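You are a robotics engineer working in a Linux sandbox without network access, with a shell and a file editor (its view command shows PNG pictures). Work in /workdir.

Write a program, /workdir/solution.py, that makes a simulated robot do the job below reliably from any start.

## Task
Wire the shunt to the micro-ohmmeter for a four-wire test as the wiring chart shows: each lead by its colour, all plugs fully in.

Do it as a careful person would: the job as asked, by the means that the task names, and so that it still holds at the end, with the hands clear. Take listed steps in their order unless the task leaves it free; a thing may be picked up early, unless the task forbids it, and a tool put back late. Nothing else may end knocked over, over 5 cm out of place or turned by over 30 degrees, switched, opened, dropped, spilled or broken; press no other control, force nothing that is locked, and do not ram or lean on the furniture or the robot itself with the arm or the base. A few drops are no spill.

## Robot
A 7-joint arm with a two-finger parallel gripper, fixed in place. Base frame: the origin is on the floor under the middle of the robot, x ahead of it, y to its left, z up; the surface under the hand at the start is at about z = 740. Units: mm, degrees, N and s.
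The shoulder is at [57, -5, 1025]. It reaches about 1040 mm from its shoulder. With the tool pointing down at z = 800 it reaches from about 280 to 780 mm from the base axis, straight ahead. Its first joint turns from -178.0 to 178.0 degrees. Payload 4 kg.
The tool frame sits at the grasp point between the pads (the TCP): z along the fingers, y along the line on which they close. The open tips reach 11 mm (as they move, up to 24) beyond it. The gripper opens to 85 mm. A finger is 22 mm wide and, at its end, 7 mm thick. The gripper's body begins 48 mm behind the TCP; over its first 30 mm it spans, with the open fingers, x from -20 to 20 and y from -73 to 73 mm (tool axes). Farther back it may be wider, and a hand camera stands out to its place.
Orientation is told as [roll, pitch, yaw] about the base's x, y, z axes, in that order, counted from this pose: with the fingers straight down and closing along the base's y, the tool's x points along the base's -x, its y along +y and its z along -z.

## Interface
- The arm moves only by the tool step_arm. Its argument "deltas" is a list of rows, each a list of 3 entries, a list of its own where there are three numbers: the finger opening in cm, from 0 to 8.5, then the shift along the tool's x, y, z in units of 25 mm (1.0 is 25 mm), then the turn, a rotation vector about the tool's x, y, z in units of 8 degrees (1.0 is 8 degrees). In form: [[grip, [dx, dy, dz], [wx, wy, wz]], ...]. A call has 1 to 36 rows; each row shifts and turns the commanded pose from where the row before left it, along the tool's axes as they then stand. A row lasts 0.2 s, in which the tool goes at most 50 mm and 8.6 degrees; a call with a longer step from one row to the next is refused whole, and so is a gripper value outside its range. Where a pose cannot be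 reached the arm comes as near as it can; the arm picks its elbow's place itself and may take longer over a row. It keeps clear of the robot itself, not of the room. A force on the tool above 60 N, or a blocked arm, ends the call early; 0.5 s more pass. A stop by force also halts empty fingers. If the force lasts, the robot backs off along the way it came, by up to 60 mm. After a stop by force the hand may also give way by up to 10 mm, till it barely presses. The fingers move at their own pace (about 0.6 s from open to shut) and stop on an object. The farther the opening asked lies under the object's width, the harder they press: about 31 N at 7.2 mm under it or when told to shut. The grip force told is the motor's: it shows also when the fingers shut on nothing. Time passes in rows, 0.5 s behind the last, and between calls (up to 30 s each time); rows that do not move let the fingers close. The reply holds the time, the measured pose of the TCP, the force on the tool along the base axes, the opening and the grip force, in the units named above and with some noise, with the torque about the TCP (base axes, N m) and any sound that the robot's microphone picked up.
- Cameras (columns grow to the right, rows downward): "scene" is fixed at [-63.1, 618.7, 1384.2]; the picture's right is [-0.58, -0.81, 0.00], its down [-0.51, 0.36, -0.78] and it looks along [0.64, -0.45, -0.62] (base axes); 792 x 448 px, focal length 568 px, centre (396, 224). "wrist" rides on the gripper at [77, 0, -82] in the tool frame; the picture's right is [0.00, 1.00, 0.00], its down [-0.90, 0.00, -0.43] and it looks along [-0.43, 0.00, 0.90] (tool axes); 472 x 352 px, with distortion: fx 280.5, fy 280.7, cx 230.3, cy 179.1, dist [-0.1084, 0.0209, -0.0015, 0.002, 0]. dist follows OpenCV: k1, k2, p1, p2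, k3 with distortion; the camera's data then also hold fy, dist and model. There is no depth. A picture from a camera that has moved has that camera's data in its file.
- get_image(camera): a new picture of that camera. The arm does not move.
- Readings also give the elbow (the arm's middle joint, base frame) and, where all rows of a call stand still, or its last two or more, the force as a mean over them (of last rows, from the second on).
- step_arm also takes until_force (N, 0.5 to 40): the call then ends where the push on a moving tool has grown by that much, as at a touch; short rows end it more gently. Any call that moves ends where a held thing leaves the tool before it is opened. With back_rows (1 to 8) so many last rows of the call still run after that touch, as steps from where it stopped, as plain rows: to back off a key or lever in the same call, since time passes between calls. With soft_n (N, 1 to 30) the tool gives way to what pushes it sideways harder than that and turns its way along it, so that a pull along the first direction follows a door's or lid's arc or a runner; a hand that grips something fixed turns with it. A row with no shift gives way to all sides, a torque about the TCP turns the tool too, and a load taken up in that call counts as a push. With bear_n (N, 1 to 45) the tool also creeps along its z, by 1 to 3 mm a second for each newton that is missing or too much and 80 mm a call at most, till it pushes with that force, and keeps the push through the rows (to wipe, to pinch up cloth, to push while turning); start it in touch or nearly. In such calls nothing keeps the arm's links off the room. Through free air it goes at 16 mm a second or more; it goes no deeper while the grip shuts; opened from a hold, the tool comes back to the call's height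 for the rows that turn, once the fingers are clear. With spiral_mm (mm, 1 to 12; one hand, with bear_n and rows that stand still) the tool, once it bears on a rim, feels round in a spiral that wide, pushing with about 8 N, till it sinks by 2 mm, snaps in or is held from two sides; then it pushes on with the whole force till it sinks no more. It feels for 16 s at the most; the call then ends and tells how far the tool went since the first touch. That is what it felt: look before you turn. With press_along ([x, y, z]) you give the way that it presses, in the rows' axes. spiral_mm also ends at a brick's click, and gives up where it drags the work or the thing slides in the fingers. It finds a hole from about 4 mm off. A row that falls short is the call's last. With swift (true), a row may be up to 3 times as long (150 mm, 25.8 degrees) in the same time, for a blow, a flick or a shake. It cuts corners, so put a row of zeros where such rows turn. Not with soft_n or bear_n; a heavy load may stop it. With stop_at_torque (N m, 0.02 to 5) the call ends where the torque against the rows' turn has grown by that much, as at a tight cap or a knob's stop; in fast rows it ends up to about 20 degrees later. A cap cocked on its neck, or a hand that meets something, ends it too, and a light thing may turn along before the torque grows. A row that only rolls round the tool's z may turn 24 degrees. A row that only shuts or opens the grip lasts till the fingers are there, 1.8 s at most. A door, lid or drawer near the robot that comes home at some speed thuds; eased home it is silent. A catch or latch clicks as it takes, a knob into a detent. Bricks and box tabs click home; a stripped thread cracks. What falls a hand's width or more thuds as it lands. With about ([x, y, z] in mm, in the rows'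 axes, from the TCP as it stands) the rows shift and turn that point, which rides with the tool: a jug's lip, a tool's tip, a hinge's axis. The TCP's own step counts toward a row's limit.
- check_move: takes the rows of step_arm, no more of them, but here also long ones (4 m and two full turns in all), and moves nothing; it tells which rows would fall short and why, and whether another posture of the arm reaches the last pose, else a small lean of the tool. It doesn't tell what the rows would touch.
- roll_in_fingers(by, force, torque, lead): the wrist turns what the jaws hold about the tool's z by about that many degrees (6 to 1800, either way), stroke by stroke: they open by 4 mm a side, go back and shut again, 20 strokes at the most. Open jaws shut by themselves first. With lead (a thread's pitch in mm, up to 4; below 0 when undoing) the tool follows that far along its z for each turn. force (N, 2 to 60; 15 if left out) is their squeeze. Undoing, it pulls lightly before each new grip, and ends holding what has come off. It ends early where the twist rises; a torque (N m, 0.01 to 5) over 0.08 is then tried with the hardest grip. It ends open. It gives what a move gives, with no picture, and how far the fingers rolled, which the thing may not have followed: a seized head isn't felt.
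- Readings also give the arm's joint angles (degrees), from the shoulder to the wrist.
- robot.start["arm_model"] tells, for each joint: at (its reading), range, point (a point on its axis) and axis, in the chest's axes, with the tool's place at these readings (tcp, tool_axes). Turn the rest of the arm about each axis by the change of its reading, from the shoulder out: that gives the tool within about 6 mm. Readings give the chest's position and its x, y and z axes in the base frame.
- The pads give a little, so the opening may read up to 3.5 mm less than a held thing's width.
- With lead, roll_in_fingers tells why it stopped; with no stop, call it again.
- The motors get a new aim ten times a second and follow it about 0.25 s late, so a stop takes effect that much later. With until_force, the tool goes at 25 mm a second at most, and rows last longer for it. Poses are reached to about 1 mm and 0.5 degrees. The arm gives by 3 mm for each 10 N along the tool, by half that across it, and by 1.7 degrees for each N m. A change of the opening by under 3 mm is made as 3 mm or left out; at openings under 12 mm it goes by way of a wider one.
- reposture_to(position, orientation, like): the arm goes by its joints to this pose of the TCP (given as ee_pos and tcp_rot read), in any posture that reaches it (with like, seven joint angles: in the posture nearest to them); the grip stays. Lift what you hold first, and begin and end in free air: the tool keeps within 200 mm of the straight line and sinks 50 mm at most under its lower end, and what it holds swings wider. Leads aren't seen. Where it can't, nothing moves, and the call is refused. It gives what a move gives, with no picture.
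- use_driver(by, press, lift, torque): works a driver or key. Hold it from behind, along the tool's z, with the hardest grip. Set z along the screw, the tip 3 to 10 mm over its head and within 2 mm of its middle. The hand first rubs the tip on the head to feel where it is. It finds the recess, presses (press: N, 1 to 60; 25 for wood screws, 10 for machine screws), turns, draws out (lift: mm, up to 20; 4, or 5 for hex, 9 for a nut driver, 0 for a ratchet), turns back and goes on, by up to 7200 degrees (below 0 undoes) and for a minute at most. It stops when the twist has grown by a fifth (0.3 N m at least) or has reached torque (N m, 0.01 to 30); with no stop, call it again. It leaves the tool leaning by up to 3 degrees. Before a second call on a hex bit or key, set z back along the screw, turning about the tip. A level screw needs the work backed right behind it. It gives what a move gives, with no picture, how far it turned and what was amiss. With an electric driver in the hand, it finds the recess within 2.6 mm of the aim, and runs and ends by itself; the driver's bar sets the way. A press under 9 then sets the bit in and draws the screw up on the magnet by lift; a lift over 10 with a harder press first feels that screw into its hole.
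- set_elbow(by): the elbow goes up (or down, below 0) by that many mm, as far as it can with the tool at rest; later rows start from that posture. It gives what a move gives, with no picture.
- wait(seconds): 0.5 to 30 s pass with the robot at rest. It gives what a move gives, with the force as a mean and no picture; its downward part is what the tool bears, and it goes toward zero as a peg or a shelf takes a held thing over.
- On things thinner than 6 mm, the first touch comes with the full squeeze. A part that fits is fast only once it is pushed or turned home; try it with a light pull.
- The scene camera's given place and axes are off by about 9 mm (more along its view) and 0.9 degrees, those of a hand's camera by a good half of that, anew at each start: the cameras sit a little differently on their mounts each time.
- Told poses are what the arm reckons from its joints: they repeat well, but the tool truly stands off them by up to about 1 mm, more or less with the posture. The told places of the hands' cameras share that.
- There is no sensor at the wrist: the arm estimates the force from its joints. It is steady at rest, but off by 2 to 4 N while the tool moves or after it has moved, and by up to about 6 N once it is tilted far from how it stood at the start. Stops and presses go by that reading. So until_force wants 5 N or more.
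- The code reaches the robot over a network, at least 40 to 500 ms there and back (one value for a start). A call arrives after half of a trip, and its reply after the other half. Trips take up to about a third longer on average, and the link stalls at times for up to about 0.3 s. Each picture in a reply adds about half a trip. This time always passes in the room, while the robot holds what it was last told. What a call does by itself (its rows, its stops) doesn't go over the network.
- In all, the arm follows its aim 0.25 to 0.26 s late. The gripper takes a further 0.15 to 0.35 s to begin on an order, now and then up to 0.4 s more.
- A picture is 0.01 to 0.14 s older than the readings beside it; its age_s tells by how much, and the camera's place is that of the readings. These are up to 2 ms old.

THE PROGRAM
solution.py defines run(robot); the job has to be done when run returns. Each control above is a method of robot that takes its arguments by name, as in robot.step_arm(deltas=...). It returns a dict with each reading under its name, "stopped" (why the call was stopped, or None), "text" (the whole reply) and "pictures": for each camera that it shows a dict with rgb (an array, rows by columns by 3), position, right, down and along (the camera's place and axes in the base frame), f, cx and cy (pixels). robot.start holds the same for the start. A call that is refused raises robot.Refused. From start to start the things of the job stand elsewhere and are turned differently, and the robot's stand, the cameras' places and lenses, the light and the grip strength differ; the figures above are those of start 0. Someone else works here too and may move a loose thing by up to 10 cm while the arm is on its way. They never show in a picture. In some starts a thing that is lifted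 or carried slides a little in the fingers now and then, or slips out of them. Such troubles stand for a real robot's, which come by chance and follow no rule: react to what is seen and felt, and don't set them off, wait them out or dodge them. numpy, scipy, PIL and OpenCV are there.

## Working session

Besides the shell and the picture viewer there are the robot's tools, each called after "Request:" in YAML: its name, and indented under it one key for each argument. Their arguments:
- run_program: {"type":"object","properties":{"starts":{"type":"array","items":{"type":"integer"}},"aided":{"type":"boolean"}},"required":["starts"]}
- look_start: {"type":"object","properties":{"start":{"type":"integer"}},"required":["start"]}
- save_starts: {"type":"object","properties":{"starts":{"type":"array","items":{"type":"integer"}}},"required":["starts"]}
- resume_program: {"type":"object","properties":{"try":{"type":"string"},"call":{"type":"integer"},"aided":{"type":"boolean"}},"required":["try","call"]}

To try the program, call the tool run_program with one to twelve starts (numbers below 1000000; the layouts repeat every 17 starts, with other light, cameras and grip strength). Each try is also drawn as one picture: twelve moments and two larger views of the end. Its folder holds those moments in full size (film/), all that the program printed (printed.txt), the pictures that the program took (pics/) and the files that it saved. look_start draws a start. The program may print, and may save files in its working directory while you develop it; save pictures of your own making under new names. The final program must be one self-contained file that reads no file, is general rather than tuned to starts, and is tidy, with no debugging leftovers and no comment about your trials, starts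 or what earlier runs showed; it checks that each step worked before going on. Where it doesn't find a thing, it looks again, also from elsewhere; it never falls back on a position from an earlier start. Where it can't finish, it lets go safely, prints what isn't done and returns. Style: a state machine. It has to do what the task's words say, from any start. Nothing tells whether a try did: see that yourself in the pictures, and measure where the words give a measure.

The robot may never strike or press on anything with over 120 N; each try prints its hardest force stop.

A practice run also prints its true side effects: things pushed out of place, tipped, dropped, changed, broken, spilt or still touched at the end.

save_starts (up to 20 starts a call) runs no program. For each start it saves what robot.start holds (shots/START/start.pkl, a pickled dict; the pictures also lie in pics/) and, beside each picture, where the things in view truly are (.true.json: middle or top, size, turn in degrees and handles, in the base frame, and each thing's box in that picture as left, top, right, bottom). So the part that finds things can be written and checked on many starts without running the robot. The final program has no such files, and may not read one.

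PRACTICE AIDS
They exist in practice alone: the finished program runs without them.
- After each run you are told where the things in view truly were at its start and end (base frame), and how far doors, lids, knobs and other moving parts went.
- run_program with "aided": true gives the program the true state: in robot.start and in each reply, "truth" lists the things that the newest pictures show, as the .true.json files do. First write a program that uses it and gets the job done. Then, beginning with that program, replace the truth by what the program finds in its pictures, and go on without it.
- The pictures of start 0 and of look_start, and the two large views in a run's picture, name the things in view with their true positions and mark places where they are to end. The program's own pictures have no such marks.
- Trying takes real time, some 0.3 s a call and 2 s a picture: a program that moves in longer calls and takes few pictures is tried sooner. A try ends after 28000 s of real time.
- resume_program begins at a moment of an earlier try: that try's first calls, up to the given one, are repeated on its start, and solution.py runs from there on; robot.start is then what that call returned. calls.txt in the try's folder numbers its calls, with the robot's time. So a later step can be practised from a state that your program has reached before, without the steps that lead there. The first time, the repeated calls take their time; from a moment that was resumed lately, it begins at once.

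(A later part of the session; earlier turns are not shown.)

```bash
cd /workdir/dev; cat p2_plug.py
```

```text
# ---------------------------------------------------------------- the kit as a whole

def box_distance(points, low, high):
    gap = np.maximum(np.asarray(low) - points, points - np.asarray(high))
    return np.linalg.norm(np.maximum(gap, 0), axis=-1) + np.minimum(gap.max(-1), 0)


def segment_distance(points, a, b):
    share = np.clip((points - a) @ (b - a) / ((b - a) @ (b - a)), 0, 1)
    return np.linalg.norm(points - a - share[..., None] * (b - a), axis=-1)


class Kit:
    """The board with the instruments on it and the chart behind it. The origin is the middle of its top."""

    def __init__(self, meter, shunt):
        self.things = meter, shunt
        self.axes = shunt.axes
        self.right, self.back = self.axes[:, 0], self.axes[:, 1]
        self.origin = shunt.at([-SHUNT_ON_BOARD[0], -SHUNT_ON_BOARD[1], -SHUNT["height"]])
        self.z = self.origin[2]

    def at(self, local):
        return self.origin + np.asarray(local, float) @ self.axes.T

    def local(self, points):
        return (np.asarray(points, float) - self.origin) @ self.axes

    def socket(self, name):
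        return next(t.socket(name) for t in self.things if name in t.model["sockets"])

    def distance(self, points, plugs=()):
        """How far each point is from the instruments, the chart and these plugs."""
        points = np.asarray(points, float)
        gaps = [box_distance((points - t.origin) @ t.axes, *box) for t in self.things for box in t.model["boxes"]]
        local = self.local(points)
        gaps.append((CHART_FOOT - local[..., 1]) * math.cos(CHART_LEAN) + local[..., 2] * math.sin(CHART_LEAN))
        gaps += [segment_distance(points, p.at(PIN + 3), p.at(PLUG_LENGTH)) - RADIUS for p in plugs]
        return np.min(gaps, 0)

    def is_over_board(self, point):
        return bool(np.all(np.abs(self.local(point)[:2]) < BOARD_HALF))

    def floor(self, point):
        """The height of what lies under this point."""
        heights = [self.z if self.is_over_board(point) else self.z - BOARD_THICKNESS]
        for thing in self.things:
            local = ((point - thing.origin) @ thing.axes)[:2]
            heights += [thing.origin[2] + high[2] for low, high in thing.model["boxes"]
                        if np.all(local > low[:2]) and np.all(local < high[:2])]
        return max(heights)

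    def bare_board(self):
        """Points on the board in front of the instruments."""
        return self.at([[x, y, 0] for x in range(-340, 341, 10) for y in range(-150, 11, 10)])

    def moved(self, shift, yaw=0.0):
        return Kit(*(Instrument(t.model, self.origin + shift + turn(yaw * UP) @ (t.origin - self.origin), t.yaw + yaw)
                     for t in self.things))

    def tops(self, view, margin=0):
        """The instruments' tops as if seen from straight above, at 2 mm to a pixel."""
        tops = []
        for thing in self.things:
            low, high = np.array(thing.model["boxes"][0]) + [[-margin, -margin, 0], [margin, margin, 0]]
            x, y = np.meshgrid(np.arange(low[0], high[0], 2), np.arange(low[1], high[1], 2))
            tops.append(view.sample(thing.at(np.stack([x, y, np.full_like(x, high[2])], -1))))
        return tops

    def located(self, view, tops):
        """The kit where the picture shows these tops, not far from its old place; None if it doesn't."""
        kit = self
        for margin, yaws in ((130, np.arange(-36, 37, 1.5)), (8, np.arange(-1.5, 1.6, 0.25))):
            found = []
            for yaw in np.radians(yaws):
                turned = kit.moved(0, yaw)
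                scores = np.mean([cv2.matchTemplate(wide, top, cv2.TM_CCOEFF_NORMED)
                                  for wide, top in zip(turned.tops(view, margin), tops)], 0)
                _, score, _, corner = cv2.minMaxLoc(scores)
                found.append((score, turned.moved(turned.axes[:, :2] @ (2 * np.array(corner) - margin))))
            score, kit = max(found, key=lambda pair: pair[0])
        return kit if score > 0.45 else None

    def plug_in(self, colour, name):
        """A plug that is home in this socket."""
        return Plug(colour, self.socket(name) + (GRIP_DEPTH - PIN) * UP, -UP)


# ---------------------------------------------------------------- finding plugs

def plug_radius(depth):
    """The radius of the coloured part at this distance behind the pin's tip."""
    return np.interp(depth, [45, 50, PLUG_LENGTH, PLUG_LENGTH + 1], [RADIUS, 3.5, 2.6, 1.9])


class Plug:
    """A plug: the point of its axis at which it is gripped, and the way that its pin points."""

    def __init__(self, colour, middle, axis, score=0.0):
        self.colour, self.middle, self.axis, self.score = colour, np.array(middle, float), unit(axis), score

    def at(self, depth):
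        return self.middle + np.multiply.outer(GRIP_DEPTH - np.asarray(depth, float), self.axis)

    def moved(self, position, axes):
        """This plug, given in a frame, with that frame put at a pose."""
        return Plug(self.colour, position + axes @ self.middle, axes @ self.axis)

    def seen_from(self, position, axes):
        return Plug(self.colour, (self.middle - position) @ axes, self.axis @ axes)

    def agreement(self, view):
        return float(plug_scores(view, self.colour, self.middle[None], self.axis[None])[0])


def colour_maps(rgb, board_colour, scale):
    """For each lead's colour, how much each pixel has of it (0 to 1). scale is in pixels per mm.

    Colours are judged against the board's. Black is what is narrow, dark and without tint.
    """
    def above(value, edge, width):
        return np.clip(0.5 + (value - edge) / width, 0, 1)

    rgb = (rgb * (np.array([150, 160, 165]) / board_colour)).astype(np.float32)
    tint = tints(rgb)
    stain = cv2.blur(np.maximum(np.maximum(tint["red"], tint["yellow"]), tint["blue"]), (3, 3))
    light = rgb.mean(-1)
    disc = cv2.getStructuringElement(cv2.MORPH_ELLIPSE, (2 * int(11 * scale) + 1,) * 2)
    ground = np.minimum(cv2.morphologyEx(cv2.blur(light, (3, 3)), cv2.MORPH_CLOSE, disc), 160)
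    dark = above((ground - light) / np.maximum(ground - 40, 30), 0.6, 0.5)
    maps = dict(red=above(tint["red"], 0.5, 0.6), yellow=above(tint["yellow"], 0.45, 0.7),
                blue=above(tint["blue"], 0.42, 0.4), black=dark * above(-stain, -0.3, 0.15))
    return {colour: values.astype(np.float32) for colour, values in maps.items()}


# Where a plug's colour is expected and where it isn't, as (distance behind the tip, offset across).
PLUG_MARKS = dict(
    barrel=[(s, w) for s in (20, 25, 30, 35, 40, 44) for w in (-4, 0, 4)],
    tail=[(s, 0) for s in (48, 51, 54)],
    sides=[(s, w) for s in (20, 26, 32, 38, 44) for w in (-9.5, 9.5)],
    front=[(s, w) for s in (10, 13) for w in (-4, 0, 4)],
    neck=[(s, w) for s in (52, 55, 58) for w in (-6, 6)])


def plug_scores(view, colour, middles, axes):
    """How well a plug at each of these poses agrees with the picture: 1 at best, under 0.5 badly."""
    across = np.cross(axes, middles - view.position)
    across /= np.linalg.norm(across, axis=-1, keepdims=True)
    share = {}
    for part, marks in PLUG_MARKS.items():
        depth, offset = np.array(marks, float).T
        points = middles[:, None] + (GRIP_DEPTH - depth)[:, None] * axes[:, None] + offset[:, None] * across[:, None]
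        seen = view.sample(points, view.open) * view.shows(points)
        doubt = 0.3 * (1 - seen)
        share[part] = np.mean(seen * view.sample(points, view.colours[colour]) + doubt, 1)
    return (0.75 * share["barrel"] + 0.25 * share["tail"]
            - 0.7 * share["sides"] - 0.5 * share["front"] - 0.4 * share["neck"])


def barrel_share(view, plug, board_colour):
    """How much of the plug's colour shows at the end of its barrel that has less of it."""
    across = unit(np.cross(plug.axis, plug.middle - view.position))
    points = plug.at(np.arange(19, 43, 2))[:, None] + np.array([-3, 0, 3])[:, None] * across
    if plug.colour == "black":
        values = view.sample(points).max(-1) < 0.45 * board_colour.mean()
    else:
        values = view.sample(points, view.colours[plug.colour])
    values = values * view.shows(points) * view.sample(points, view.open)
    return min(values[:4].mean(), values[4:].mean())


def find_plugs(view, colour, centre, half):
    """The plugs of this colour that lie at about the level of centre, the likeliest first."""
    grid = level_grid(centre, half, 1.5)
    values = view.sample(grid, view.colours[colour] * view.open) * view.shows(grid)
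    thick = cv2.GaussianBlur(values, None, 2.5) - cv2.GaussianBlur(values, None, 8)
    peaks = np.argwhere((thick == ndimage.maximum_filter(thick, 9)) & (thick > 0.25))
    tries = [(level(a), along, aside) for a in np.radians(np.arange(0, 360, 7.5))
             for along in range(-12, 13, 2) for aside in (-1.5, 0, 1.5)]
    axes = np.array([axis for axis, _, _ in tries])
    shifts = np.array([along * axis + aside * np.cross(UP, axis) for axis, along, aside in tries])
    found = []
    for peak in peaks[np.argsort(-thick[tuple(peaks.T)])[:30]]:
        middles = grid[tuple(peak)] + shifts
        scores = plug_scores(view, colour, middles, axes)
        best = np.argmax(scores)
        found.append(Plug(colour, middles[best], axes[best], scores[best]))
    plugs = []
    for plug in sorted(found, key=lambda p: -p.score):
        if plug.score > 0.3 and all(np.linalg.norm(plug.middle - p.middle) > 14 for p in plugs):
            plugs.append(plug)
    return plugs


def outline_distance(plug, origin, rays):
    """How far each ray passes outside the plug's coloured part (below 0: through it), and at which depth."""
    slant = rays @ plug.axis
    flat = rays - slant[:, None] * plug.axis
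    size = np.maximum(np.linalg.norm(flat, axis=1), 1e-6)
    flat /= size[:, None]
    gap = plug.middle - origin
    aside = np.cross(flat, plug.axis) @ gap
    depth = GRIP_DEPTH + gap @ plug.axis - (flat @ gap) * slant / size
    chord = np.sqrt(np.maximum(RADIUS ** 2 - aside ** 2, 1.0))
    distances = []
    for t in np.linspace(-1, 1, 5)[:, None] * chord:
        s = depth - t * slant / size
        distances.append(np.maximum(np.hypot(aside, t) - plug_radius(s), PIN - s))
    return np.min(distances, 0), depth


def fit_plug(views, plug, posed, count, spreads=(1.5, 0.0)):
    """Fit a plug's outline to the pictures. posed(x) gives the plug and its penalties for count numbers x."""
    x = np.zeros(count + 1)
    for spread in spreads:
        guess, patches = posed(x[1:])[0], []
        for view in views:
            scale = view.focal[0] / max((guess.middle - view.position) @ view.axes[:, 2], 30)
            ends = view.project(guess.at([PIN, PLUG_LENGTH]))
            low = np.maximum(ends.min(0) - 14 * scale, 0).astype(int)
            high = np.maximum(ends.max(0) + 14 * scale, 0).astype(int)
            window = np.s_[low[1]:high[1], low[0]:high[0]]
            rays = view.rays()[window].reshape(-1, 3)
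            distance, depth = outline_distance(guess, view.position, rays)
            use = (np.abs(distance) < 2.5 + 2 * spread) & (depth < PLUG_LENGTH) & (view.open[window].ravel() > 0.5)
            values = view.colours[plug.colour]
            values = cv2.GaussianBlur(values, None, spread * scale) if spread else values
            patches.append((view.position, rays[use], values[window].ravel()[use], math.hypot(0.35 / scale, 0.6 * spread)))

        def misfits(x):
            trial, penalties = posed(x[1:])
            errors = [0.5 - 0.5 * np.tanh((outline_distance(trial, origin, rays)[0] - x[0]) / (2 * blur)) - values
                      for origin, rays, values, blur in patches]
            return np.concatenate(errors + [penalties, [x[0]]])

        x = least_squares(misfits, x, loss="soft_l1", f_scale=0.3, max_nfev=25).x
    fitted = posed(x[1:])[0]
    fitted.score = np.mean([fitted.agreement(view) for view in views])
    return fitted


def fit_free_plug(views, plug):
    """The plug's whole pose from two or more pictures."""
    side = unit(np.cross(UP, plug.axis) + [1e-6, 0, 0])
    over = np.cross(plug.axis, side)

    def posed(x):
        return Plug(plug.colour, plug.middle + x[:3], plug.axis + (x[3] * side + x[4] * over) / 20), 0.03 * x

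    return fit_plug(views, plug, posed, 5)


def fit_flat_plug(views, plug, z):
    """The pose of a plug that lies level with its axis at height z."""
    def posed(x):
        middle = [plug.middle[0] + x[0], plug.middle[1] + x[1], z]
        return Plug(plug.colour, middle, level(bearing(plug.axis) + x[2] / 20)), 0.03 * x

    return fit_plug(views, plug, posed, 3)


def fit_held_plug(view, plug):
    """How far the plug in the fingers stands from this pose along its own axis, as a new pose."""
    middles = plug.middle + np.arange(-14, 15)[:, None] * plug.axis
    scores = plug_scores(view, plug.colour, middles, np.tile(plug.axis, (len(middles), 1)))
    middle = middles[np.argmax(scores)]

    def posed(x):
        return Plug(plug.colour, middle + x[0] * plug.axis, plug.axis), 0.03 * x

    return fit_plug([view], Plug(plug.colour, middle, plug.axis), posed, 1)


def place_along_ray(first, views, plug, floor):
    """Settle the height and the slope of a plug that was seen in the first picture only."""
    def lifted(point, z):
        ray = point - first.position
        return first.position + ray * (z - first.position[2]) / ray[2]

    middles, axes = [], []
    for z in floor + np.arange(-4, 110, 2.0):
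        for rise in range(-24, 25, 4):
            front, rear = lifted(plug.at(PIN), z + rise / 2), lifted(plug.at(45), z - rise / 2)
            axes += [unit(front - rear)] * 3
            middles += [front - (GRIP_DEPTH - PIN + shift) * axes[-1] for shift in (-3, 0, 3)]
    middles, axes = np.array(middles), np.array(axes)
    scores = np.mean([plug_scores(view, plug.colour, middles, axes) for view in views], 0)
    best = np.argmax(scores - 0.1 * np.abs(axes[:, 2]))
    return Plug(plug.colour, middles[best], axes[best], scores[best])
```

```bash
cd /workdir/dev; cat p3_hand.py
```

```text
# ---------------------------------------------------------------- the hand

FINGER_REACH, FINGER_HALF_WIDTH = 23.7, 11.0  # of nearly shut fingers, from the TCP


def hand_parts(opening):
    """The hand as frustums in the tool frame, each given by its eight corners."""
    def part(*ends):
        return np.array([[[[x, y, z] for x in xs] for y in ys] for z, xs, ys in ends], float)

    pad = opening / 2
    drop = math.sqrt(57 ** 2 - (pad - 5) ** 2) - 57
    tip, wide, link = FINGER_REACH + drop, (-FINGER_HALF_WIDTH, FINGER_HALF_WIDTH), (-14, 14)
    knuckle = max(63, pad + 32)
    finger = [part((tip, wide, (pad, pad + 7)), (tip - 12, wide, (pad, pad + 12))),
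              part((tip - 12, wide, (pad, pad + 12)), (tip - 38, wide, (pad, pad + 14))),
              part((tip - 38, link, (pad, pad + 16)), (tip - 48, link, (pad, pad + 32))),
              part((tip - 48, link, (pad, pad + 32)), (-66, link, (10, knuckle)))]
    body = [part((-48, (-20, 20), (-30, 30)), (-66, (-20, 20), (-40, 40))),
            part((-66, (-20, 20), (-knuckle, knuckle)), (-85, (-25, 25), (-knuckle, knuckle))),
            part((-85, (-38, 38), (-40, 40)), (-240, (-45, 45), (-45, 45))),
            part((-95, (-58, -38), (-22, 22)), (-135, (-58, -38), (-22, 22))),
            part((-145, (38, 80), (-48, 48)), (-180, (38, 80), (-48, 48)))]
    camera = np.array([[[[77 - 0.9 * down + 0.43 * back, y, -82 - 0.43 * down - 0.9 * back] for down in (-20, 20)]
                        for y in (-24, 24)] for back in (0, 25)])
    return finger + [p * [1, -1, 1] for p in finger] + body + [camera]


def hand_points(opening):
    """Points all over the hand's surface, in the tool frame."""
    points = []
    for corners in hand_parts(opening):
        counts = [int(np.linalg.norm(np.diff(corners, axis=i), axis=-1).max() / 7) + 2 for i in range(3)]
        a, b, c = (np.linspace([1, 0], [0, 1], n) for n in counts)
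        block = np.einsum("ai,bj,ck,ijkd->abcd", a, b, c, corners)
        skin = np.ones(counts, bool)
        skin[1:-1, 1:-1, 1:-1] = False
        points.append(block[skin])
    return np.concatenate(points)


def hide_fingers(view, pose, opening):
    """Mark the part of a hand camera's picture that the fingers cover."""
    for corners in hand_parts(opening)[:8]:
        pixels = view.project(pose[0] + corners.reshape(-1, 3) @ pose[1].T)
        cv2.fillConvexPoly(view.open, cv2.convexHull(np.round(pixels).astype(np.int32)), 0.0)
    view.open = cv2.erode(view.open, np.ones((3, 3)))


def grasp_pose(plug, tilt, roll=0.0, side=1):
    """The hand's pose for taking a plug, with the fingers' lowest corner just clear of what it lies on.

    The hand leans back by tilt along the plug, over the cord (side 1) or over the pin (side -1),
    and is rolled round the plug by roll.
    """
    ahead, bite = side * plug.axis, 5.6 - 0.25 * abs(roll)
    over = turn(ahead * math.radians(roll)) @ unit(UP - ahead[2] * ahead)
    sin, cos = math.sin(math.radians(tilt)), math.cos(math.radians(tilt))
    z, x = sin * ahead - cos * over, cos * ahead + sin * over
    axes = np.column_stack([x, np.cross(z, x), z])
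    forward = min(bite * cos / max(sin, 1e-6), 2 * FINGER_HALF_WIDTH * cos)
    corner = plug.middle - bite * over - (forward - bite * sin / cos) / 2 * ahead
    if side < 0 or tilt < 25:
        corner = corner + 5 * plug.axis
    return corner - axes @ [-FINGER_HALF_WIDTH, 0, FINGER_REACH], axes


# ---------------------------------------------------------------- the arm

RPY_ZERO = np.diag([-1.0, 1.0, -1.0])


class Trouble(Exception):
    """A step didn't work."""


def wrapped(angle):
    return (angle + math.pi) % (2 * math.pi) - math.pi


def raised(pose, by):
    return pose[0] + by * UP, pose[1]


def heading_of(pose):
    """The horizontal direction in which the hand's camera side faces."""
    return unit(np.cross(UP, pose[1][:, 1]))


def swing(pose):
    """The camera side's heading, counted from straight away from the robot. The wrist can't pass 180."""
    return wrapped(bearing(heading_of(pose)) - bearing(pose[0]))


def in_steps(poses, mm, degrees):
    """The path through the poses, cut into steps. The hand turns the way that the wrist can follow."""
    path = [poses[0]]
    for start, goal in zip(poses, poses[1:]):
        yaw = swing(goal) - swing(start) + wrapped(bearing(goal[0]) - bearing(start[0]))
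        lean = turn_between(turn(yaw * UP) @ start[1], goal[1])
        angle = math.degrees(np.linalg.norm(yaw * UP + goal[1] @ lean))
        count = max(1, math.ceil(np.linalg.norm(goal[0] - start[0]) / mm), math.ceil(angle / degrees))
        path += [(start[0] + share * (goal[0] - start[0]), turn(share * yaw * UP) @ start[1] @ turn(share * lean))
                 for share in np.arange(1, count + 1) / count]
    return path


class Arm:
    """Moves the hand by poses, each a (position, axes) pair."""

    def __init__(self, robot):
        self.robot = robot
        self.model = robot.start["arm_model"]
        self.chest = np.array(robot.start["chest position"], float)
        self.grip = min(85.0, robot.start["opening"])
        self.snapped = False
        self.read(robot.start)

    def read(self, reply):
        self.position = np.array(reply["ee_pos"], float)
        self.axes = Rotation.from_euler("xyz", reply["tcp_rot"], degrees=True).as_matrix() @ RPY_ZERO
        self.opening, self.joints = reply["opening"], np.array(reply["joint angles"], float)
        self.force, self.stopped = np.array(reply["wrist_force"], float), reply["stopped"]
        self.snapped |= any(line.startswith("heard") and "snap" in line for line in reply["text"].splitlines())

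    @property
    def pose(self):
        return self.position, self.axes

    def shifted(self, shift):
        return self.position + shift, self.axes

    def miss(self, pose):
        """How far the hand is from a pose, a degree counting as a millimetre."""
        return np.linalg.norm(pose[0] - self.position) + math.degrees(np.linalg.norm(turn_between(self.axes, pose[1])))

    def rows(self, poses, mm, degrees):
        path = in_steps([self.pose, *poses], mm, degrees)
        return [[self.grip / 10, ((b[0] - a[0]) @ a[1] / 25).tolist(), (np.degrees(turn_between(a[1], b[1])) / 8).tolist()]
                for a, b in zip(path, path[1:])]

    def rest_rows(self, count):
        return [[self.grip / 10, [0, 0, 0], [0, 0, 0]]] * count

    def step(self, rows, **options):
        try:
            self.read(self.robot.step_arm(deltas=rows, **options))
        except self.robot.Refused as refusal:
            raise Trouble("a move was refused: %s" % refusal)

    def follow(self, poses, mm=35, degrees=7.5, **options):
        """Go through the poses. False if the call was stopped on the way."""
        rows = self.rows(poses, mm, degrees) + ([] if options else self.rest_rows(1))
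        for first in range(0, len(rows), 36):
            self.step(rows[first:first + 36], **options)
            if self.stopped:
                return False
        return True

    def go(self, *poses, **options):
        """Go through the poses and make sure of having arrived."""
        if not self.follow(poses, **options):
            raise Trouble("a move was stopped: " + self.stopped)
        if self.miss(poses[-1]) > 2.5:
            self.follow(poses[-1:], **options)
        if self.miss(poses[-1]) > 6:
            raise Trouble("the hand didn't get to its place")

    def can_follow(self, poses):
        try:
            reply = self.robot.check_move(deltas=self.rows(poses, 400, 30))
        except self.robot.Refused:
            return False
        return "short" not in reply["text"]

    def touch_down(self, depth):
        """Sink by up to depth. True if something was met."""
        return not self.follow([self.shifted(-depth * UP)], mm=1.5, until_force=6)

    def nudge(self, shift):
        self.step(self.rows([self.shifted(shift)], 45, 8) + self.rest_rows(2))

        self.grip = opening
        self.step(self.rest_rows(2))

    def press(self, force, depth):
        """Push straight down till something snaps in, with up to this force and by up to depth; then ease off."""
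        start, idle, asked = self.position, self.force, np.zeros(3)
        for _ in range(25):
            load, was_snapped = self.force - idle, self.snapped
            if load[2] > force or start[2] - self.position[2] > depth:
                break
            shift = 0.3 * load * [1, 1, 0] - 3 * UP
            self.nudge(shift)
            if self.stopped:
                return
            asked += shift
            if was_snapped:
                break
        self.nudge(self.position - start - asked)

    def is_held_sideways(self):
        """Whether the thing in the fingers keeps the hand from moving to either side."""
        across, places = self.axes[:, 1], []
        for mm in (4, -8, 4):
            self.nudge(mm * across)
            places.append(self.position @ across)
        note("sideways", places[0] - places[1])
        return places[0] - places[1] < 2.5

    def tool_pose(self, joints):
        """Forward kinematics."""
        model, axes, position = self.model, np.eye(3), self.chest
        spins = turn(np.array(model["axis"]) * np.radians(joints - model["at"])[:, None])
        for point, spin in zip(np.array(model["point"]), spins):
            position, axes = position + axes @ (point - spin @ point), axes @ spin
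        return position + axes @ model["tcp"], axes @ np.array(model["tool_axes"]).T

    def straighten(self, pose):
        """Take this pose with the elbow over the hand, unless the arm stands so already. It needs free air."""
        def misfits(joints):
            position, axes = self.tool_pose(joints)
            return np.concatenate([position - pose[0], 200 * turn_between(axes, pose[1]), [0.1 * joints[2]]])

        seed = [math.degrees(bearing(pose[0])), 30, 0, 90, 0, 60, -math.degrees(swing(pose))]
        like = least_squares(misfits, np.array(seed)).x
        if np.abs(like - self.joints).max() > 20:
            orientation = Rotation.from_matrix(pose[1] @ RPY_ZERO).as_euler("xyz", degrees=True)
            try:
                self.read(self.robot.reposture_to(position=pose[0].tolist(), orientation=orientation.tolist(),
                                                  like=like.tolist()))
            except self.robot.Refused:
                pass
```

```bash
cd /workdir/dev; cat p4_job.py; cat dbg.py
```

```text
# ---------------------------------------------------------------- the job

# The wiring chart, in an order in which few cords hang over a socket that is still to be filled.
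CHART = [("black", "I-"), ("black", "C2"), ("yellow", "U+"), ("yellow", "P1"),
         ("blue", "P2"), ("red", "C1"), ("blue", "U-"), ("red", "I+")]

CAMERA_IN_TOOL, CAMERA_LOOKS = np.array([77.0, 0.0, -82.0]), unit([-0.43, 0.0, 0.9])
LEAN = 45.0              # the hand's tilt on taking a plug; it tilts as far the other way to push it in
OPEN = 24.0              # the fingers' opening round a plug
SHOULDER = 31.0          # the height over the socket at which the fingertips bear on a plug that is home
TRAVEL_Z = TABLE_Z + 210  # clear of all leads
MOST_SETBACKS = 8        # for one socket
MOST_STEPS = 600

# Where the camera looks for loose plugs, on the board. The first view shows the whole kit.
OVERVIEWS = [(0, -85, 0), (-60, 40, 0), (-220, -50, 0), (220, -50, 0), (100, 40, 0)]

# Where the pin feels for the hole, as (toward the camera's side, across).
PECKS = [(0, 0), (2, 0), (-2, 0), (1, 1.5), (1, -1.5), (4, 0), (-1, 1.5), (-1, -1.5), (-4, 0), (6, 0), (0, 0)]


def camera_pose(target, distance, heading, tilt):
    """The hand's pose in which its camera looks at target from that distance."""
    axes = hand_axes(heading, tilt)
    return target - axes @ (distance * CAMERA_LOOKS + CAMERA_IN_TOOL), axes


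def at_travel_height(pose):
    """The empty hand over this pose, clear of all leads and leaning no farther than the wrist can up there."""
    if pose[0][2] >= TRAVEL_Z:
        return pose
    tilt = math.degrees(math.asin(pose[1][:, 2] @ heading_of(pose)))
    return pose[0] + (TRAVEL_Z - pose[0][2]) * UP, hand_axes(heading_of(pose), np.clip(tilt, -26, 26))


class Job:
    """A state machine: each state is a method that does one step, checks it and names the next state.

    A step that fails raises Trouble, which leads to the state recover.
    """

    def __init__(self, robot):
        self.robot, self.arm = robot, Arm(robot)
        self.hand = hand_points(OPEN)
        self.mount_error = np.zeros(6)
        self.kit = self.board_colour = self.tops = None
        self.kit_was_moved = False
        self.seated = {}
        self.setbacks, self.shifts = collections.Counter(), collections.Counter()
        self.colour = self.socket = None
        self.overview, self.views, self.lying, self.doubted = None, [], [], []
        self.plug, self.flat = None, True
        self.way = self.heading = self.place = self.held = None
        self.standing = False  # a plug stands in the socket but isn't home yet
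        self.blocked = set()   # sockets that kept a plug out
        self.checked = set()

    def run(self, state="find_kit"):
        for _ in range(MOST_STEPS):
            note("==", state, self.colour, self.socket)
            try:
                state = getattr(self, state)()
            except Trouble as trouble:
                print("%s: %s" % (state, trouble))
                self.setbacks[self.socket] += 1
                state = "recover" if state != "finish" and self.setbacks[self.socket] < 2 * MOST_SETBACKS else None
            if state is None:
                break
        if self.arm.grip < OPEN:
            self.arm.set_grip(OPEN)
        missing = ["%s lead to %s" % pair for pair in CHART if pair[1] not in self.seated]
        print("Not done: " + ", ".join(missing) if missing else "All eight plugs are in.")

    # ---- looking

    def picture(self):
        view = View(self.robot.get_image(camera="wrist")["pictures"]["wrist"]).correct(self.mount_error)
        hide_fingers(view, self.arm.pose, self.arm.opening)
        if self.kit:
            points = self.kit.bare_board()
            points = points[view.shows(points) & (view.sample(points, view.open) > 0.5)]
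            if len(points) > 100 and view.axes[2, 2] < -0.75:
                self.board_colour = np.percentile(view.sample(points), 60, axis=0)
            if self.board_colour is not None:
                scale = view.focal[0] / max(view.position[2] - self.kit.z, 120)
                view.colours = colour_maps(view.rgb, self.board_colour, scale)
        return view

    def route(self, pose):
        """The empty hand's way to a pose, over everything on the board."""
        return [at_travel_height(self.arm.pose), at_travel_height(pose), pose]

    def look_from(self, poses):
        """A picture from the first of these poses that the arm can get to, or None."""
        arm = self.arm
        arm.grip = 85
        for pose in poses:
            if arm.can_follow(self.route(pose)):
                arm.go(*self.route(pose))
                if arm.position[2] > TRAVEL_Z + 40:
                    arm.straighten(arm.pose)
                return self.picture()
        return None

    def look_down(self, target, distance):
        """A picture of target from as straight above as the arm can get."""
        headings = [self.kit.back, target] if self.kit else [target]
        poses = [camera_pose(target, distance, heading, tilt) for tilt in (25.5, 12, 40, 0, -12) for heading in headings]
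        view = self.look_from(poses)
        if view is None:
            self.go_home()
            view = self.look_from(poses)
        if view is None:
            raise Trouble("the camera can't get over its target")
        return view

    def go_home(self):
        """Lift the hand high over the table, facing away from the robot, with the elbow up."""
        arm = self.arm
        ahead = level(bearing(arm.position))
        home = 450 * ahead + (TRAVEL_Z + 130) * UP
        if not arm.follow([at_travel_height(arm.pose), (home, hand_axes(heading_of(arm.pose), 0))]):
            raise Trouble("the hand can't get clear")
        arm.straighten((home, hand_axes(ahead, 10)))

    def move_kit(self, kit):
        self.kit, self.kit_was_moved = kit, True
        self.seated = {name: kit.plug_in(plug.colour, name) for name, plug in self.seated.items()}

    def withdraw(self):
        """Open the hand and take it back and up, feeling for a lead that has caught on it."""
        arm = self.arm
        arm.set_grip(max(arm.grip, OPEN))
        self.held = None
        arm.follow([arm.shifted(-45 * arm.axes[:, 2])], mm=5, until_force=12)
        for aside in (-heading_of(arm.pose), arm.axes[:, 1], -arm.axes[:, 1], heading_of(arm.pose)):
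            if arm.position[2] > TRAVEL_Z - 5 or arm.follow([at_travel_height(arm.pose)], mm=10, until_force=12):
                return
            note("snag", arm.position, arm.force)
            arm.follow([arm.shifted(-15 * UP), arm.shifted(60 * aside - 15 * UP)], mm=5, until_force=12)
        raise Trouble("the hand is caught")

    # ---- finding the kit

    def find_kit(self):
        """The fixed camera tells roughly where to look; failing that, the hand's camera sweeps the table."""
        self.go_home()
        self.kit = None
        scene = View(self.robot.get_image(camera="scene")["pictures"]["scene"])
        seen = [find_instrument(scene, model, self.arm.position, 750) for model in (SHUNT, METER)]
        sweep = [500 * level(angle) + TABLE_Z * UP for angle in np.radians([0, 40, -40, 80, -80])]
        for target in [thing.beside() for thing in seen if thing] + sweep:
            for _ in range(2):
                try:
                    view = self.look_down(target, 380)
                except Trouble:
                    break
                things = [find_instrument(view, model, target, 450) for model in (METER, SHUNT)]
                if all(things) and abs(wrapped(things[0].yaw - things[1].yaw)) < 0.6:
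                    self.kit = Kit(*things)
                    return "survey"
                if not any(things):
                    break
                target = (things[1] or things[0]).beside()
        raise Trouble("the meter and the shunt aren't in view")

    def survey(self):
        """Measure the sockets, and how the hand's camera sits on its mount, from several sides."""
        kit, sightings = self.kit, []
        right, back, things = kit.right, kit.back, kit.things
        meter, shunt = (thing.origin for thing in things)
        between = (meter + shunt) / 2
        for shot in [(meter, 170, back, 25), (meter + 30 * right, 190, right, -10), (between, 220, right - back / 2, -15),
                     (shunt, 200, right + back, 10), (shunt, 190, back, 40), (shunt - 20 * right, 200, -right, -10),
                     (between, 220, -right - back / 2, -15)]:
            if not self.arm.can_follow([camera_pose(*shot)]):
                continue
            self.arm.go(camera_pose(*shot))
            view = self.picture()
            for index, thing in enumerate(things):
                for name in thing.model["sockets"]:
                    hole = find_hole(view, thing.socket(name), 12)
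                    if hole is not None:
                        sightings.append((view, index, name, view.project(hole)))
            self.mount_error, things, misfits = calibrate(sightings, things)
        sightings = [sighting for sighting, misfit in zip(sightings, misfits) if misfit < 1.5] if sightings else []
        if min(sum(sighting[1] == index for sighting in sightings) for index in (0, 1)) < 6:
            raise Trouble("too few sockets were seen")
        self.mount_error, things, misfits = calibrate(sightings, things)
        self.kit = Kit(*things)
        note("survey", len(sightings), np.median(misfits), misfits.max(), self.mount_error[:3], self.kit.origin)
        view = self.look_down(self.kit.at(OVERVIEWS[0]), 380)
        if min(likeness(view, thing) for thing in things) < 0.1:
            raise Trouble("the instruments aren't where they were measured")
        self.tops = self.kit.tops(view)
        return "choose"

    # ---- finding a plug

    def choose(self):
        """The next connection. One that keeps failing waits till the others are made."""
        todo = [pair for pair in CHART if pair[1] not in self.seated and self.setbacks[pair[1]] < MOST_SETBACKS]
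        if not todo:
            return "inspect"
        self.colour, self.socket = min(todo, key=lambda pair: self.setbacks[pair[1]] >= MOST_SETBACKS / 2)
        return "check_kit"

    def check_kit(self):
        """See whether the board still stands where it did."""
        self.overview = self.look_down(self.kit.at(OVERVIEWS[0]), 380)
        kit = self.kit.located(self.overview, self.tops)
        if kit is None and not self.seated:
            self.tops = None
            raise Trouble("the kit is no longer where it stood")
        if kit and max(np.linalg.norm(kit.socket(name) - self.kit.socket(name)) for _, name in CHART) > 4:
            note("kit moved", kit.origin - self.kit.origin)
            self.move_kit(kit)
        return "find_plug"

    def loose_plugs(self, view, colour, height):
        """The plugs of a colour that lie about that high, those on the board first."""
        kit = self.kit
        plugs = [p for p in find_plugs(view, colour, kit.at([0, -40, height]), 450) if p.score > 0.55
                 and kit.distance(np.linspace(p.middle, view.position, 60), self.seated.values()).min() > 2
                 and not any(d.colour == colour and np.linalg.norm(d.middle - p.middle) < 12 for d in self.doubted)]
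        return sorted(plugs, key=lambda p: not kit.is_over_board(p.middle))

    def find_plug(self):
        kit = self.kit
        for spot in OVERVIEWS:
            if spot != OVERVIEWS[0]:
                self.overview = self.look_down(kit.at(spot), 380)
            view, self.lying = self.overview, []
            for colour in view.colours:
                plugs = self.loose_plugs(view, colour, RADIUS)
                for height in (35, 60) if colour == self.colour else ():
                    plugs = plugs or self.loose_plugs(view, colour, height)
                self.lying += plugs[:2 - sum(p.colour == colour for p in self.seated.values())]
            note("lying", [(p.colour[:3], kit.local(p.middle)[:2].round(), p.score) for p in self.lying])
            mine = [p for p in self.lying if p.colour == self.colour]
            mine.sort(key=lambda p: (not kit.is_over_board(p.middle),
                                     0.01 * kit.local(p.middle)[1] - min(self.room([grasp_pose(p, LEAN)], p), 3)))
            if mine:
                self.plug = mine[self.setbacks[self.socket] // 2 % len(mine)]
                return "measure_plug"
        self.doubted = []
        raise Trouble("no loose %s plug in view" % self.colour)

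    def measure_plug(self):
        rough = self.plug
        aside = np.cross(UP, unit(rough.axis))
        self.views = [self.look_down(rough.middle - 25 * self.kit.back + side * 60 * aside, 260) for side in (-1, 1)]
        plug = self.settle(place_along_ray(self.overview, self.views, rough, self.kit.z))
        if plug.score < 0.5:
            self.doubted.append(rough)
            raise Trouble("no %s plug is where one seemed to be" % self.colour)
        self.lying = [plug if p is rough else p for p in self.lying]
        self.plug = plug
        return "plan"

    def settle(self, plug):
        """Fit the plug to the close pictures; one that is nearly level on what is under it lies flat."""
        plug = fit_free_plug(self.views, plug)
        rest = self.kit.floor(plug.middle) + RADIUS
        self.flat = -4 < plug.middle[2] - rest < 1.8 and abs(plug.axis[2]) < 0.1
        note("free fit", plug.at(28.5), plug.axis @ self.kit.axes, plug.score, self.flat)
        return fit_flat_plug(self.views, plug, rest) if self.flat else plug

    # ---- planning

    def room(self, poses, plug):
        """How far the hand and what it holds, at these poses, stay from everything but that plug."""
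        others = [p for p in self.lying + list(self.seated.values()) if p is not plug]
        points = np.vstack([self.hand, self.held.at(np.arange(-3, PLUG_LENGTH, 4))]) if self.held else self.hand
        return min(self.kit.distance(position + points @ axes.T, others).min() for position, axes in poses)

    def over_socket(self, held, heading, height):
        """The hand's pose that puts the held plug upright with its tip that high over the socket."""
        axes = hand_axes(heading, -math.degrees(math.atan2(held.axis[0], held.axis[2])))
        return self.kit.socket(self.socket) + height * UP - axes @ held.at(0), axes

    def carry_path(self, start, held, heading):
        """From where the plug lay to a pose over the socket, coming from the front."""
        over = self.over_socket(held, heading, 45)
        near_instruments = self.kit.local(start[0])[1] > 0
        return [raised(start, 90 if near_instruments else 50), (over[0] - 70 * self.kit.back, over[1]), over]

    def plan(self):
        """Find a heading from which the plug, taken as it lies, can be pushed into its socket."""
        kit, plug = self.kit, self.plug
        angles = np.roll([45, 35, 55, 25, 65], -self.setbacks[self.socket]).tolist() + [-45, -35, -55]
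< truncated lines 294-324 >
...linalg.norm(p.at(PLUG_LENGTH + 60) - plug.at(PLUG_LENGTH + 60))
                    + np.linalg.norm(p.middle - plug.middle))
        clutter = sum(values for colour, values in self.overview.colours.items() if colour != plug.colour)
        for place in places[:400] if ways else ():
            area = place.at(np.arange(0, 60, 2))[:, None] + np.arange(-22, 23, 2)[:, None] * kit.back
            grasps = [grasp_pose(Plug(plug.colour, place.middle, axis), LEAN) for axis in [place.axis] + headings]
            if (np.linalg.norm(place.middle - plug.middle) < 20 * len(headings)
                    or self.overview.sample(area, clutter).mean() > 0.02 or self.room(grasps, plug) < 8):
                continue
            for way in ways:
                here, there = grasp_pose(plug, *way), grasp_pose(place, *way)
                if self.room([there], plug) > 3 and self.arm.can_follow(self.route(here) + [raised(there, 20)]):
                    self.way, self.place, self.heading = way, there, None
                    note("shift", way, kit.local(place.middle), place.axis @ kit.axes)
                    return "take"
        raise Trouble("no way to take the %s plug" % plug.colour)

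    # ---- moving a plug

    def holds_plug(self):
        return self.arm.grip == 0 and 2 * RADIUS - 3.5 < self.arm.opening < 2 * RADIUS + 2

    def take(self):
        arm = self.arm
        arm.grip = OPEN
        arm.go(*self.route(raised(grasp_pose(self.plug, *self.way), 35)))
        self.views.append(self.picture())
        note("still", self.plug.agreement(self.views[-1]))
        if self.plug.agreement(self.views[-1]) < 0.3:
            raise Trouble("the plug is no longer where it lay")
        plug = self.settle(self.plug)
        grasp = grasp_pose(plug, *self.way)
        if not arm.follow([raised(grasp, 8)], mm=5, until_force=10):
            raise Trouble("something is in the hand's way")
        touched = not arm.follow([raised(grasp, -6 if self.flat else 0)], mm=1.5, until_force=6)
        note("touch", arm.position - grasp[0], touched)
        if touched:
            arm.nudge(0.9 * UP)
        arm.set_grip(0)
        held = plug.seen_from(*arm.pose)
        self.held = Plug(plug.colour, held.middle * [1, 0, 1], held.axis * [1, 0, 1])
        note("held", arm.opening, self.held.at(0), self.held.moved(*arm.pose).agreement(self.picture()))
        if not self.holds_plug():
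            raise Trouble("the fingers didn't close on the plug alone")
        if self.heading is None:
            return "lay_down"
        self.place = arm.pose
        return "carry"

    def lay_down(self):
        arm = self.arm
        low = max(arm.position[2], self.place[0][2])
        for lift in (18, 45, 80):
            path = [raised(pose, low + lift - pose[0][2]) for pose in (arm.pose, self.place)]
            if self.room(in_steps(path, 15, 10), self.plug) > 2:
                break
        arm.go(*path, mm=12, degrees=6)
        arm.follow([raised(self.place, 8)], mm=5, until_force=10)
        if arm.touch_down(14):
            arm.nudge(0.9 * UP)
        self.picture()
        self.withdraw()
        self.doubted = []
        return "choose"

    def carry(self):
        self.arm.go(*self.carry_path(self.arm.pose, self.held, self.heading), mm=20, degrees=6)
        return "aim"

    def aim(self):
        """See how the plug sits in the fingers now, and where the hole is."""
        arm, socket = self.arm, self.kit.socket(self.socket)
        view = self.picture()
        if not self.holds_plug():
            raise Trouble("the plug has slipped out")
        plug = fit_held_plug(view, self.held.moved(*arm.pose))
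        covered = any(view.sample(level_grid(socket, 6, 1), values).mean() > 0.15
                      for colour, values in view.colours.items() if colour != self.colour)
        note("over", plug.score, (plug.middle - self.held.moved(*arm.pose).middle)[2], covered)
        if plug.score < 0.3:
            raise Trouble("the plug has turned in the fingers")
        self.held = plug.seen_from(*arm.pose)
        hole = find_hole(view, socket, 6) if self.kit_was_moved and not covered else None
        if hole is not None:
            self.move_kit(self.kit.moved(hole - socket))
        if not arm.follow([self.over_socket(self.held, self.heading, 5)], mm=5, until_force=10):
            raise Trouble("something is in the way over " + self.socket)
        return "wipe" if covered or self.socket in self.blocked else "enter"

    # ---- pushing it in

    def tip_height(self):
        return (self.held.moved(*self.arm.pose).at(0) - self.kit.socket(self.socket))[2]

    def wipe(self):
        """A cord that lies over the socket would be pinched under the plug: push it off with the pin."""
        position, axes = self.over_socket(self.held, self.heading, 1.5)
        for shift in (0, 12, -12, 0):
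            self.arm.follow([(position + shift * self.kit.back, axes)], mm=2, until_force=8)
        return "enter"

    def enter(self):
        """Lower the pin into the hole; where it lands on the rim, lift it and try a little to one side.

        The arm gives way along the leaning fingers, which would twist the plug on the rim; a jog makes up for that.
        """
        arm = self.arm
        position, axes = self.over_socket(self.held, self.heading, 0)
        note("near", self.held.moved(*arm.pose).agreement(self.picture()))
        arm.snapped, rim = False, 0.0
        for ahead, across in PECKS:
            mouth = position + ahead * self.heading + across * axes[:, 1]
            arm.go((mouth + (rim + 4) * UP, axes))
            jog = mouth - 0.8 * self.heading
            arm.follow([(mouth - UP, axes), (jog - 4 * UP, axes), (jog - 15 * UP, axes)], mm=1.5, until_force=7)
            note("entry", self.tip_height(), ahead, across, arm.force, arm.snapped)
            if self.tip_height() < rim - 3:
                return "push"
            rim = max(rim, self.tip_height())
            arm.nudge((rim + 4 - self.tip_height()) * UP)
        raise Trouble("the pin didn't find the hole of " + self.socket)

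    def push(self):
        arm = self.arm
        arm.press(force=30, depth=self.tip_height() + PIN + 4)
        note("push", self.tip_height(), arm.force, arm.snapped)
        self.picture()
        if arm.snapped:
            return "release"
        if not (self.holds_plug() and arm.is_held_sideways()):
            raise Trouble("the pin isn't in " + self.socket)
        self.standing, self.held = True, None
        arm.set_grip(OPEN)
        for pose in self.over_shoulder([self.heading]):
            if arm.can_follow([arm.shifted(12 * UP), pose, raised(pose, -20)]):
                arm.go(arm.shifted(12 * UP), pose, mm=10, degrees=6)
                return "press_home"
        self.withdraw()
        return "return_to_plug"

    def over_shoulder(self, headings):
        """Poses with the fingertips round the boot of a plug that stands in the socket, the upright ones first."""
        boot = self.kit.socket(self.socket) + 44 * UP
        turns = [hand_axes(heading, tilt) for tilt in (0, -8, -16) for heading in headings]
        return [(boot - FINGER_REACH * axes[:, 2], axes) for axes in turns]

    def return_to_plug(self):
        arm, right, back = self.arm, self.kit.right, self.kit.back
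        arm.grip = 40
        for pose in self.over_shoulder([right, -right, right - back, -right - back, back]):
            if arm.can_follow(self.route(pose)) and self.room([pose], self.seated.get(self.socket, self.plug)) > 2:
                arm.go(at_travel_height(arm.pose), at_travel_height(pose))
                if arm.follow([pose], mm=5, until_force=10):
                    return "press_home"
                break
        raise Trouble("the hand can't get to the plug in " + self.socket)

    def press_home(self):
        """The barrel may slide in the fingers before it is home, so bear on its shoulder from straight above."""
        arm = self.arm
        self.seated.pop(self.socket, None)
        arm.set_grip(9)
        self.standing = arm.touch_down(24)
        if not self.standing:
            raise Trouble("no plug stands in " + self.socket)
        arm.set_grip(0)
        note("shoulder", self.fingertip_height(), arm.opening)
        arm.snapped = False
        arm.press(force=47, depth=PIN)
        note("pressed", self.fingertip_height(), arm.opening, arm.snapped)
        self.picture()
        return "release" if self.fingertip_height() < SHOULDER + 1.8 else "pull_out"

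    def fingertip_height(self):
        return (self.arm.position + FINGER_REACH * self.arm.axes[:, 2] - self.kit.socket(self.socket))[2]

    def pull_out(self):
        """Something keeps the plug from going home: take it out, to begin again."""
        arm, kit = self.arm, self.kit
        self.setbacks[self.socket] += 1
        self.blocked.add(self.socket)
        arm.set_grip(OPEN)
        flat = Plug(self.colour, kit.origin, kit.right)
        held = flat.seen_from(*grasp_pose(flat, LEAN))
        for heading in (heading_of(arm.pose), unit(kit.right - kit.back), unit(-kit.right - kit.back)):
            grasp = self.over_socket(held, heading, self.fingertip_height() - SHOULDER - PIN)
            path = [arm.shifted(10 * UP), raised(grasp, 15)]
            if self.room([grasp], self.plug) > 3 and arm.can_follow(path + [grasp]):
                break
        else:
            raise Trouble("the hand can't take the plug out of " + self.socket)
        arm.go(*path, mm=10, degrees=6)
        arm.follow([grasp], mm=3, until_force=10)
        arm.set_grip(0)
        if not (self.holds_plug() and arm.follow([arm.shifted(55 * UP)], mm=3, until_force=35)):
            raise Trouble("the plug doesn't come out of " + self.socket)
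        self.standing, self.held, self.heading = False, held, heading
        return "aim" if self.setbacks[self.socket] % 2 else "lay_down"

    def release(self):
        self.seated[self.socket] = self.kit.plug_in(self.colour, self.socket)
        self.standing, self.doubted = False, []
        self.withdraw()
        return "choose"

    # ---- ending

    def recover(self):
        """Put down what the hand holds and take the connection up again."""
        setbacks = self.setbacks[self.socket]
        if self.held and self.holds_plug() and setbacks <= MOST_SETBACKS + 2:
            return "lay_down"
        self.withdraw()
        self.go_home()
        if self.standing and setbacks < MOST_SETBACKS:
            return "return_to_plug"
        self.standing = False
        if self.tops:
            return "choose"
        return "find_kit" if setbacks < 3 else "finish"

    def inspect(self):
        """Look at all plugs once more. One that doesn't show in its socket is felt for."""
        right, back = self.kit.right, self.kit.back
        shots = [(310, back, 60), (270, right + 0.3 * back, -10), (270, 0.3 * back - right, -10),
                 (310, back + right, 60), (310, back - right, 60)]
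        for thing in self.kit.things:
            for shot in shots:
                unseen = [name for name in thing.model["sockets"] if name in self.seated and name not in self.checked]
                view = self.look_from([camera_pose(thing.origin, *shot)]) if unseen else None
                if view:
                    note("inspect", shot[0], shot[1] @ self.kit.axes, [(name, barrel_share(view, self.seated[name], self.board_colour)) for name in unseen])
                    self.checked |= {name for name in unseen if barrel_share(view, self.seated[name], self.board_colour) > 0.6}
        return "feel"

    def feel(self):
        for socket, plug in self.seated.items():
            if socket not in self.checked:
                self.checked.add(socket)
                self.colour, self.socket = plug.colour, socket
                return "return_to_plug"
        return "finish"

    def finish(self):
        self.go_home()
        if self.kit: self.look_down(self.kit.at([0, -20, 0]), 380)  # DEV
        return None


def run(robot):
    Job(robot).run()

# ---- development shim
import pickle, traceback
np.set_printoptions(suppress=True, precision=2, linewidth=250)
import builtins
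_OUT=open('trace.txt','w')
def print(*a):
    builtins.print(*a,file=_OUT); _OUT.flush()
_LOG=[]; _CUR={'state':'','job':None}
def _f(a):
    if isinstance(a,(float,np.floating)): return round(float(a),2)
    if isinstance(a,np.ndarray): return np.round(a.astype(float),2).tolist()
    if isinstance(a,(list,tuple)): return [_f(x) for x in a]
    return a
def note(*a):
    if a[0]=='==': _CUR['state']=' '.join(str(x) for x in a[1:4])
    print(*[_f(x) for x in a], '@%d'%_CUR.get('n',0) if a[0]=='==' else '')
class _Spy:
    def __init__(s,robot): s._r=robot; s.start=robot.start; s.Refused=robot.Refused; s.last=robot.start
    def __getattr__(s,name):
        fn=getattr(s._r,name)
        def call(**k):
            _CUR['n']=_CUR.get('n',0)+1
            r=fn(**k)
            if name=='check_move':
                if 'short' in r['text']: print('   check:',r['text'][:160].replace('\n',' '))
            elif name=='get_image':
                cam=k['camera']; job=_CUR['job']
                e=dict(tag=_CUR['state'],cam=cam,pic=r['pictures'][cam],truth=r.get('truth'),last={a:b for a,b in s.last.items() if a not in('pictures','truth')},n=_CUR['n'])
                if job is not None:
                    e['err']=job.mount_error.copy(); e['things']=job.kit and [(t.origin,t.yaw) for t in job.kit.things]; e['board']=job.board_colour
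                    e['held']=job.held and (job.held.middle,job.held.axis); e['plug']=job.plug and (job.plug.middle,job.plug.axis)
                _LOG.append(e)
                if r.get('truth') and job is not None and job.held is not None and s.last['opening']<16 and cam=='wrist':
                    p,R=job.arm.pose; T=[t for t in r['truth'] if t['name']==job.colour+' banana plug']
                    if T:
                        t=min(T,key=lambda t:np.linalg.norm(t['centre']-p)); print('   pic',len(_LOG)-1,'true-believed',_f((t['centre']-p)@R-job.held.at(28.5)),'tilt',t['tilt'])
            else:
                s.last=r
                x=[l for l in r['text'].split('chest axes')[-1].split('\n')[1:] if 'as much as was asked' not in l and not l.startswith('stops so far')]
                if x: print('   ',name,x)
                J=np.array(r['joint angles'])
                if r['elbow'][2]<1060 or np.abs(J[[4,6]]).max()>173: print('    posture',np.round(J).astype(int).tolist(),r['elbow'])
            return r
        return call
_init=Job.__init__
def _init2(self,robot): _init(self,robot); _CUR['job']=self
Job.__init__=_init2
_run=run
def run(robot):
    try: _run(_Spy(robot))
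    except Exception: print(traceback.format_exc()[-900:]); builtins.print(_CUR['state'],traceback.format_exc()[-200:])
    finally:
        j=_CUR['job']; builtins.print(len(j.seated),dict(j.setbacks)); pickle.dump(_LOG,open('log.pkl','wb'))
```

```bash
cd /workdir/dev; sed -n 288,330p p4_job.py; cat ed.py; cat summ.py; cat res.py; cat last.py
```

```text
        return [raised(start, 90 if near_instruments else 50), (over[0] - 70 * self.kit.back, over[1]), over]

    def plan(self):
        """Find a heading from which the plug, taken as it lies, can be pushed into its socket."""
        kit, plug = self.kit, self.plug
        angles = np.roll([45, 35, 55, 25, 65], -self.setbacks[self.socket]).tolist() + [-45, -35, -55]
        for lean in (LEAN, LEAN - 8):
            grasp = grasp_pose(plug, lean)
            note("room", lean, self.room([grasp], plug), math.degrees(swing(grasp)))
            if self.room([grasp], plug) < 2:
                continue
            held = plug.seen_from(*grasp)
            for angle in np.radians(angles) * (-1 if swing(grasp) > 0 else 1):
                heading = math.sin(angle) * kit.right - math.cos(angle) * kit.back
                seated = self.over_socket(held, heading, -PIN)
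                lowest = seated[0][2] + (self.hand @ seated[1][2]).min()
                path = self.route(grasp) + self.carry_path(grasp, held, heading) + [seated]
                if lowest > kit.z + 15 and self.room([seated], plug) > 3 and self.arm.can_follow(path):
                    self.way, self.heading = (lean, 0, 1), heading
                    return "take"
        return "plan_shift"

    def plan_shift(self):
        """The plug can't be taken as it must be held: plan to lay it elsewhere first.

        Its cord may turn it back, so from the second time on the place must suit its present heading too.
        """
        kit, plug = self.kit, self.plug
        self.shifts[self.socket] += 1
        if self.shifts[self.socket] > 3:
            self.setbacks[self.socket] += 1
        headings = [level(bearing(plug.axis))] if self.shifts[self.socket] % 2 == 0 else []
        ways = [(tilt, roll, side) for roll in (0, 8, -8, 14, -14) for tilt in (45, 30, 0) for side in (1, -1)]
        ways = [way for way in ways if self.room([grasp_pose(plug, *way)], plug) > 2]
        places = [Plug(plug.colour, kit.at([x, y, RADIUS]), side * kit.right)
                  for x in range(-160, 161, 10) for y in range(-130, -9, 10) for side in (1, -1)]
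        places.sort(key=lambda p: np.linalg.norm(p.at(PLUG_LENGTH + 60) - plug.at(PLUG_LENGTH + 60))
                    + np.linalg.norm(p.middle - plug.middle))
        clutter = sum(values for colour, values in self.overview.colours.items() if colour != plug.colour)
        for place in places[:400] if ways else ():
            area = place.at(np.arange(0, 60, 2))[:, None] + np.arange(-22, 23, 2)[:, None] * kit.back
            grasps = [grasp_pose(Plug(plug.colour, place.middle, axis), LEAN) for axis in [place.axis] + headings]
            if (np.linalg.norm(place.middle - plug.middle) < 20 * len(headings)
class Ed:
    def __init__(s,f): s.f=f; s.s=open(f).read()
    def rep(s,a,b,n=1):
        assert s.s.count(a)==n,(s.s.count(a),a); s.s=s.s.replace(a,b)
    def between(s,a,b,new):
        i=s.s.index(a); j=s.s.index(b,i); s.s=s.s[:i]+new+s.s[j:]
    def save(s): open(s.f,'w').write(s.s)
import sys,glob,re,pickle,numpy as np
for d in sorted(glob.glob(f'/workdir/runs/{sys.argv[1]}*')):
    T=open(d+'/trace.txt').read().split('\n'); cur=''; out=[]; n={}
    for l in T:
        if l.startswith('=='): w=l.split(); cur=' '.join(w[2:]); n[w[1]]=n.get(w[1],0)+1
        elif re.match(r'^[a-z_]+: |snag|Traceback|Not done',l): out.append(f'   [{cur}] {l[:120]}')
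        elif l.startswith('kit moved') or l.startswith('pressed') or 'stopped' in l and 'force' in l and '60' in l: out.append(f'   [{cur}] {l[:50]}')
        elif l.startswith('over') and float(l.split()[1])<0.5: out.append(f'   [{cur}] {l[:50]}')
        elif 'heard' in l and 'snap' not in l: out.append(f'   [{cur}] {l[:90]}')
        elif 'true-believed' in l and cur and last.split()[1] in('aim','take','enter'):
            v=eval(l[l.index('['):l.index(']')+1])
            if np.linalg.norm(v)>3.5: out.append(f'   [{cur}] {last.split()[1]} {l}')
        if l.startswith('=='): last=l
    print(d.split('/')[-1],'takes',n.get('take'),'lay',n.get('lay_down'),'home',n.get('press_home'),'felt',n.get('return_to_plug'))
    print('\n'.join(out[:int(sys.argv[2]) if len(sys.argv)>2 else 10])) if out else None

def _resume(robot,run,idx,state,seated,**more):
    L=pickle.load(open('/workdir/runs/%s/log.pkl'%run,'rb')); e=L[idx]
    s=pickle.load(open('/workdir/shots/%d/start.pkl'%(int(run.split('start')[1])%17),'rb'))
    for k in('arm_model','chest position'): robot.start.setdefault(k,s[k])
    j=Job(robot); j.mount_error=e['err']; j.board_colour=e['board']
    j.kit=Kit(*[Instrument(m,o,y) for m,(o,y) in zip((METER,SHUNT),e['things'])])
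    o=[x for x in L if x['tag'].startswith(('check_kit','find_plug'))][0]; j.tops=j.kit.tops(View(o['pic']).correct(j.mount_error))
    j.colour,j.socket=e['tag'].split()[1:3]
    j.seated={n:j.kit.plug_in(c,n) for c,n in CHART if n in seated}
    if e['plug']: j.plug=Plug(j.colour,*e['plug']); j.place=grasp_pose(j.plug,LEAN); j.way=(LEAN,0,1)
    if e['held']: j.held=Plug(j.colour,*e['held']); j.arm.grip=0; j.heading=heading_of(j.arm.pose)
    j.__dict__.update(more)
    return j
from lib import *
from mont import mont
import sys
tag=sys.argv[1]; ims=[]
for d in sorted(sum((glob.glob('/workdir/runs/%s*'%a) for a in sys.argv[2:]),[])):
    L=[e for e in load(d) if e['tag'].startswith(tag)]
    if L:
        im=L[0]['pic']['rgb'][::-1,::-1,::-1].copy(); cv2.putText(im,d.split('start')[1]+' '+L[0]['tag'],(3,14),0,.5,(255,0,255),1); ims.append(im[40:])
mont(ims,'/workdir/pics/a.png',4 if len(ims)>6 else 3,.9)
```

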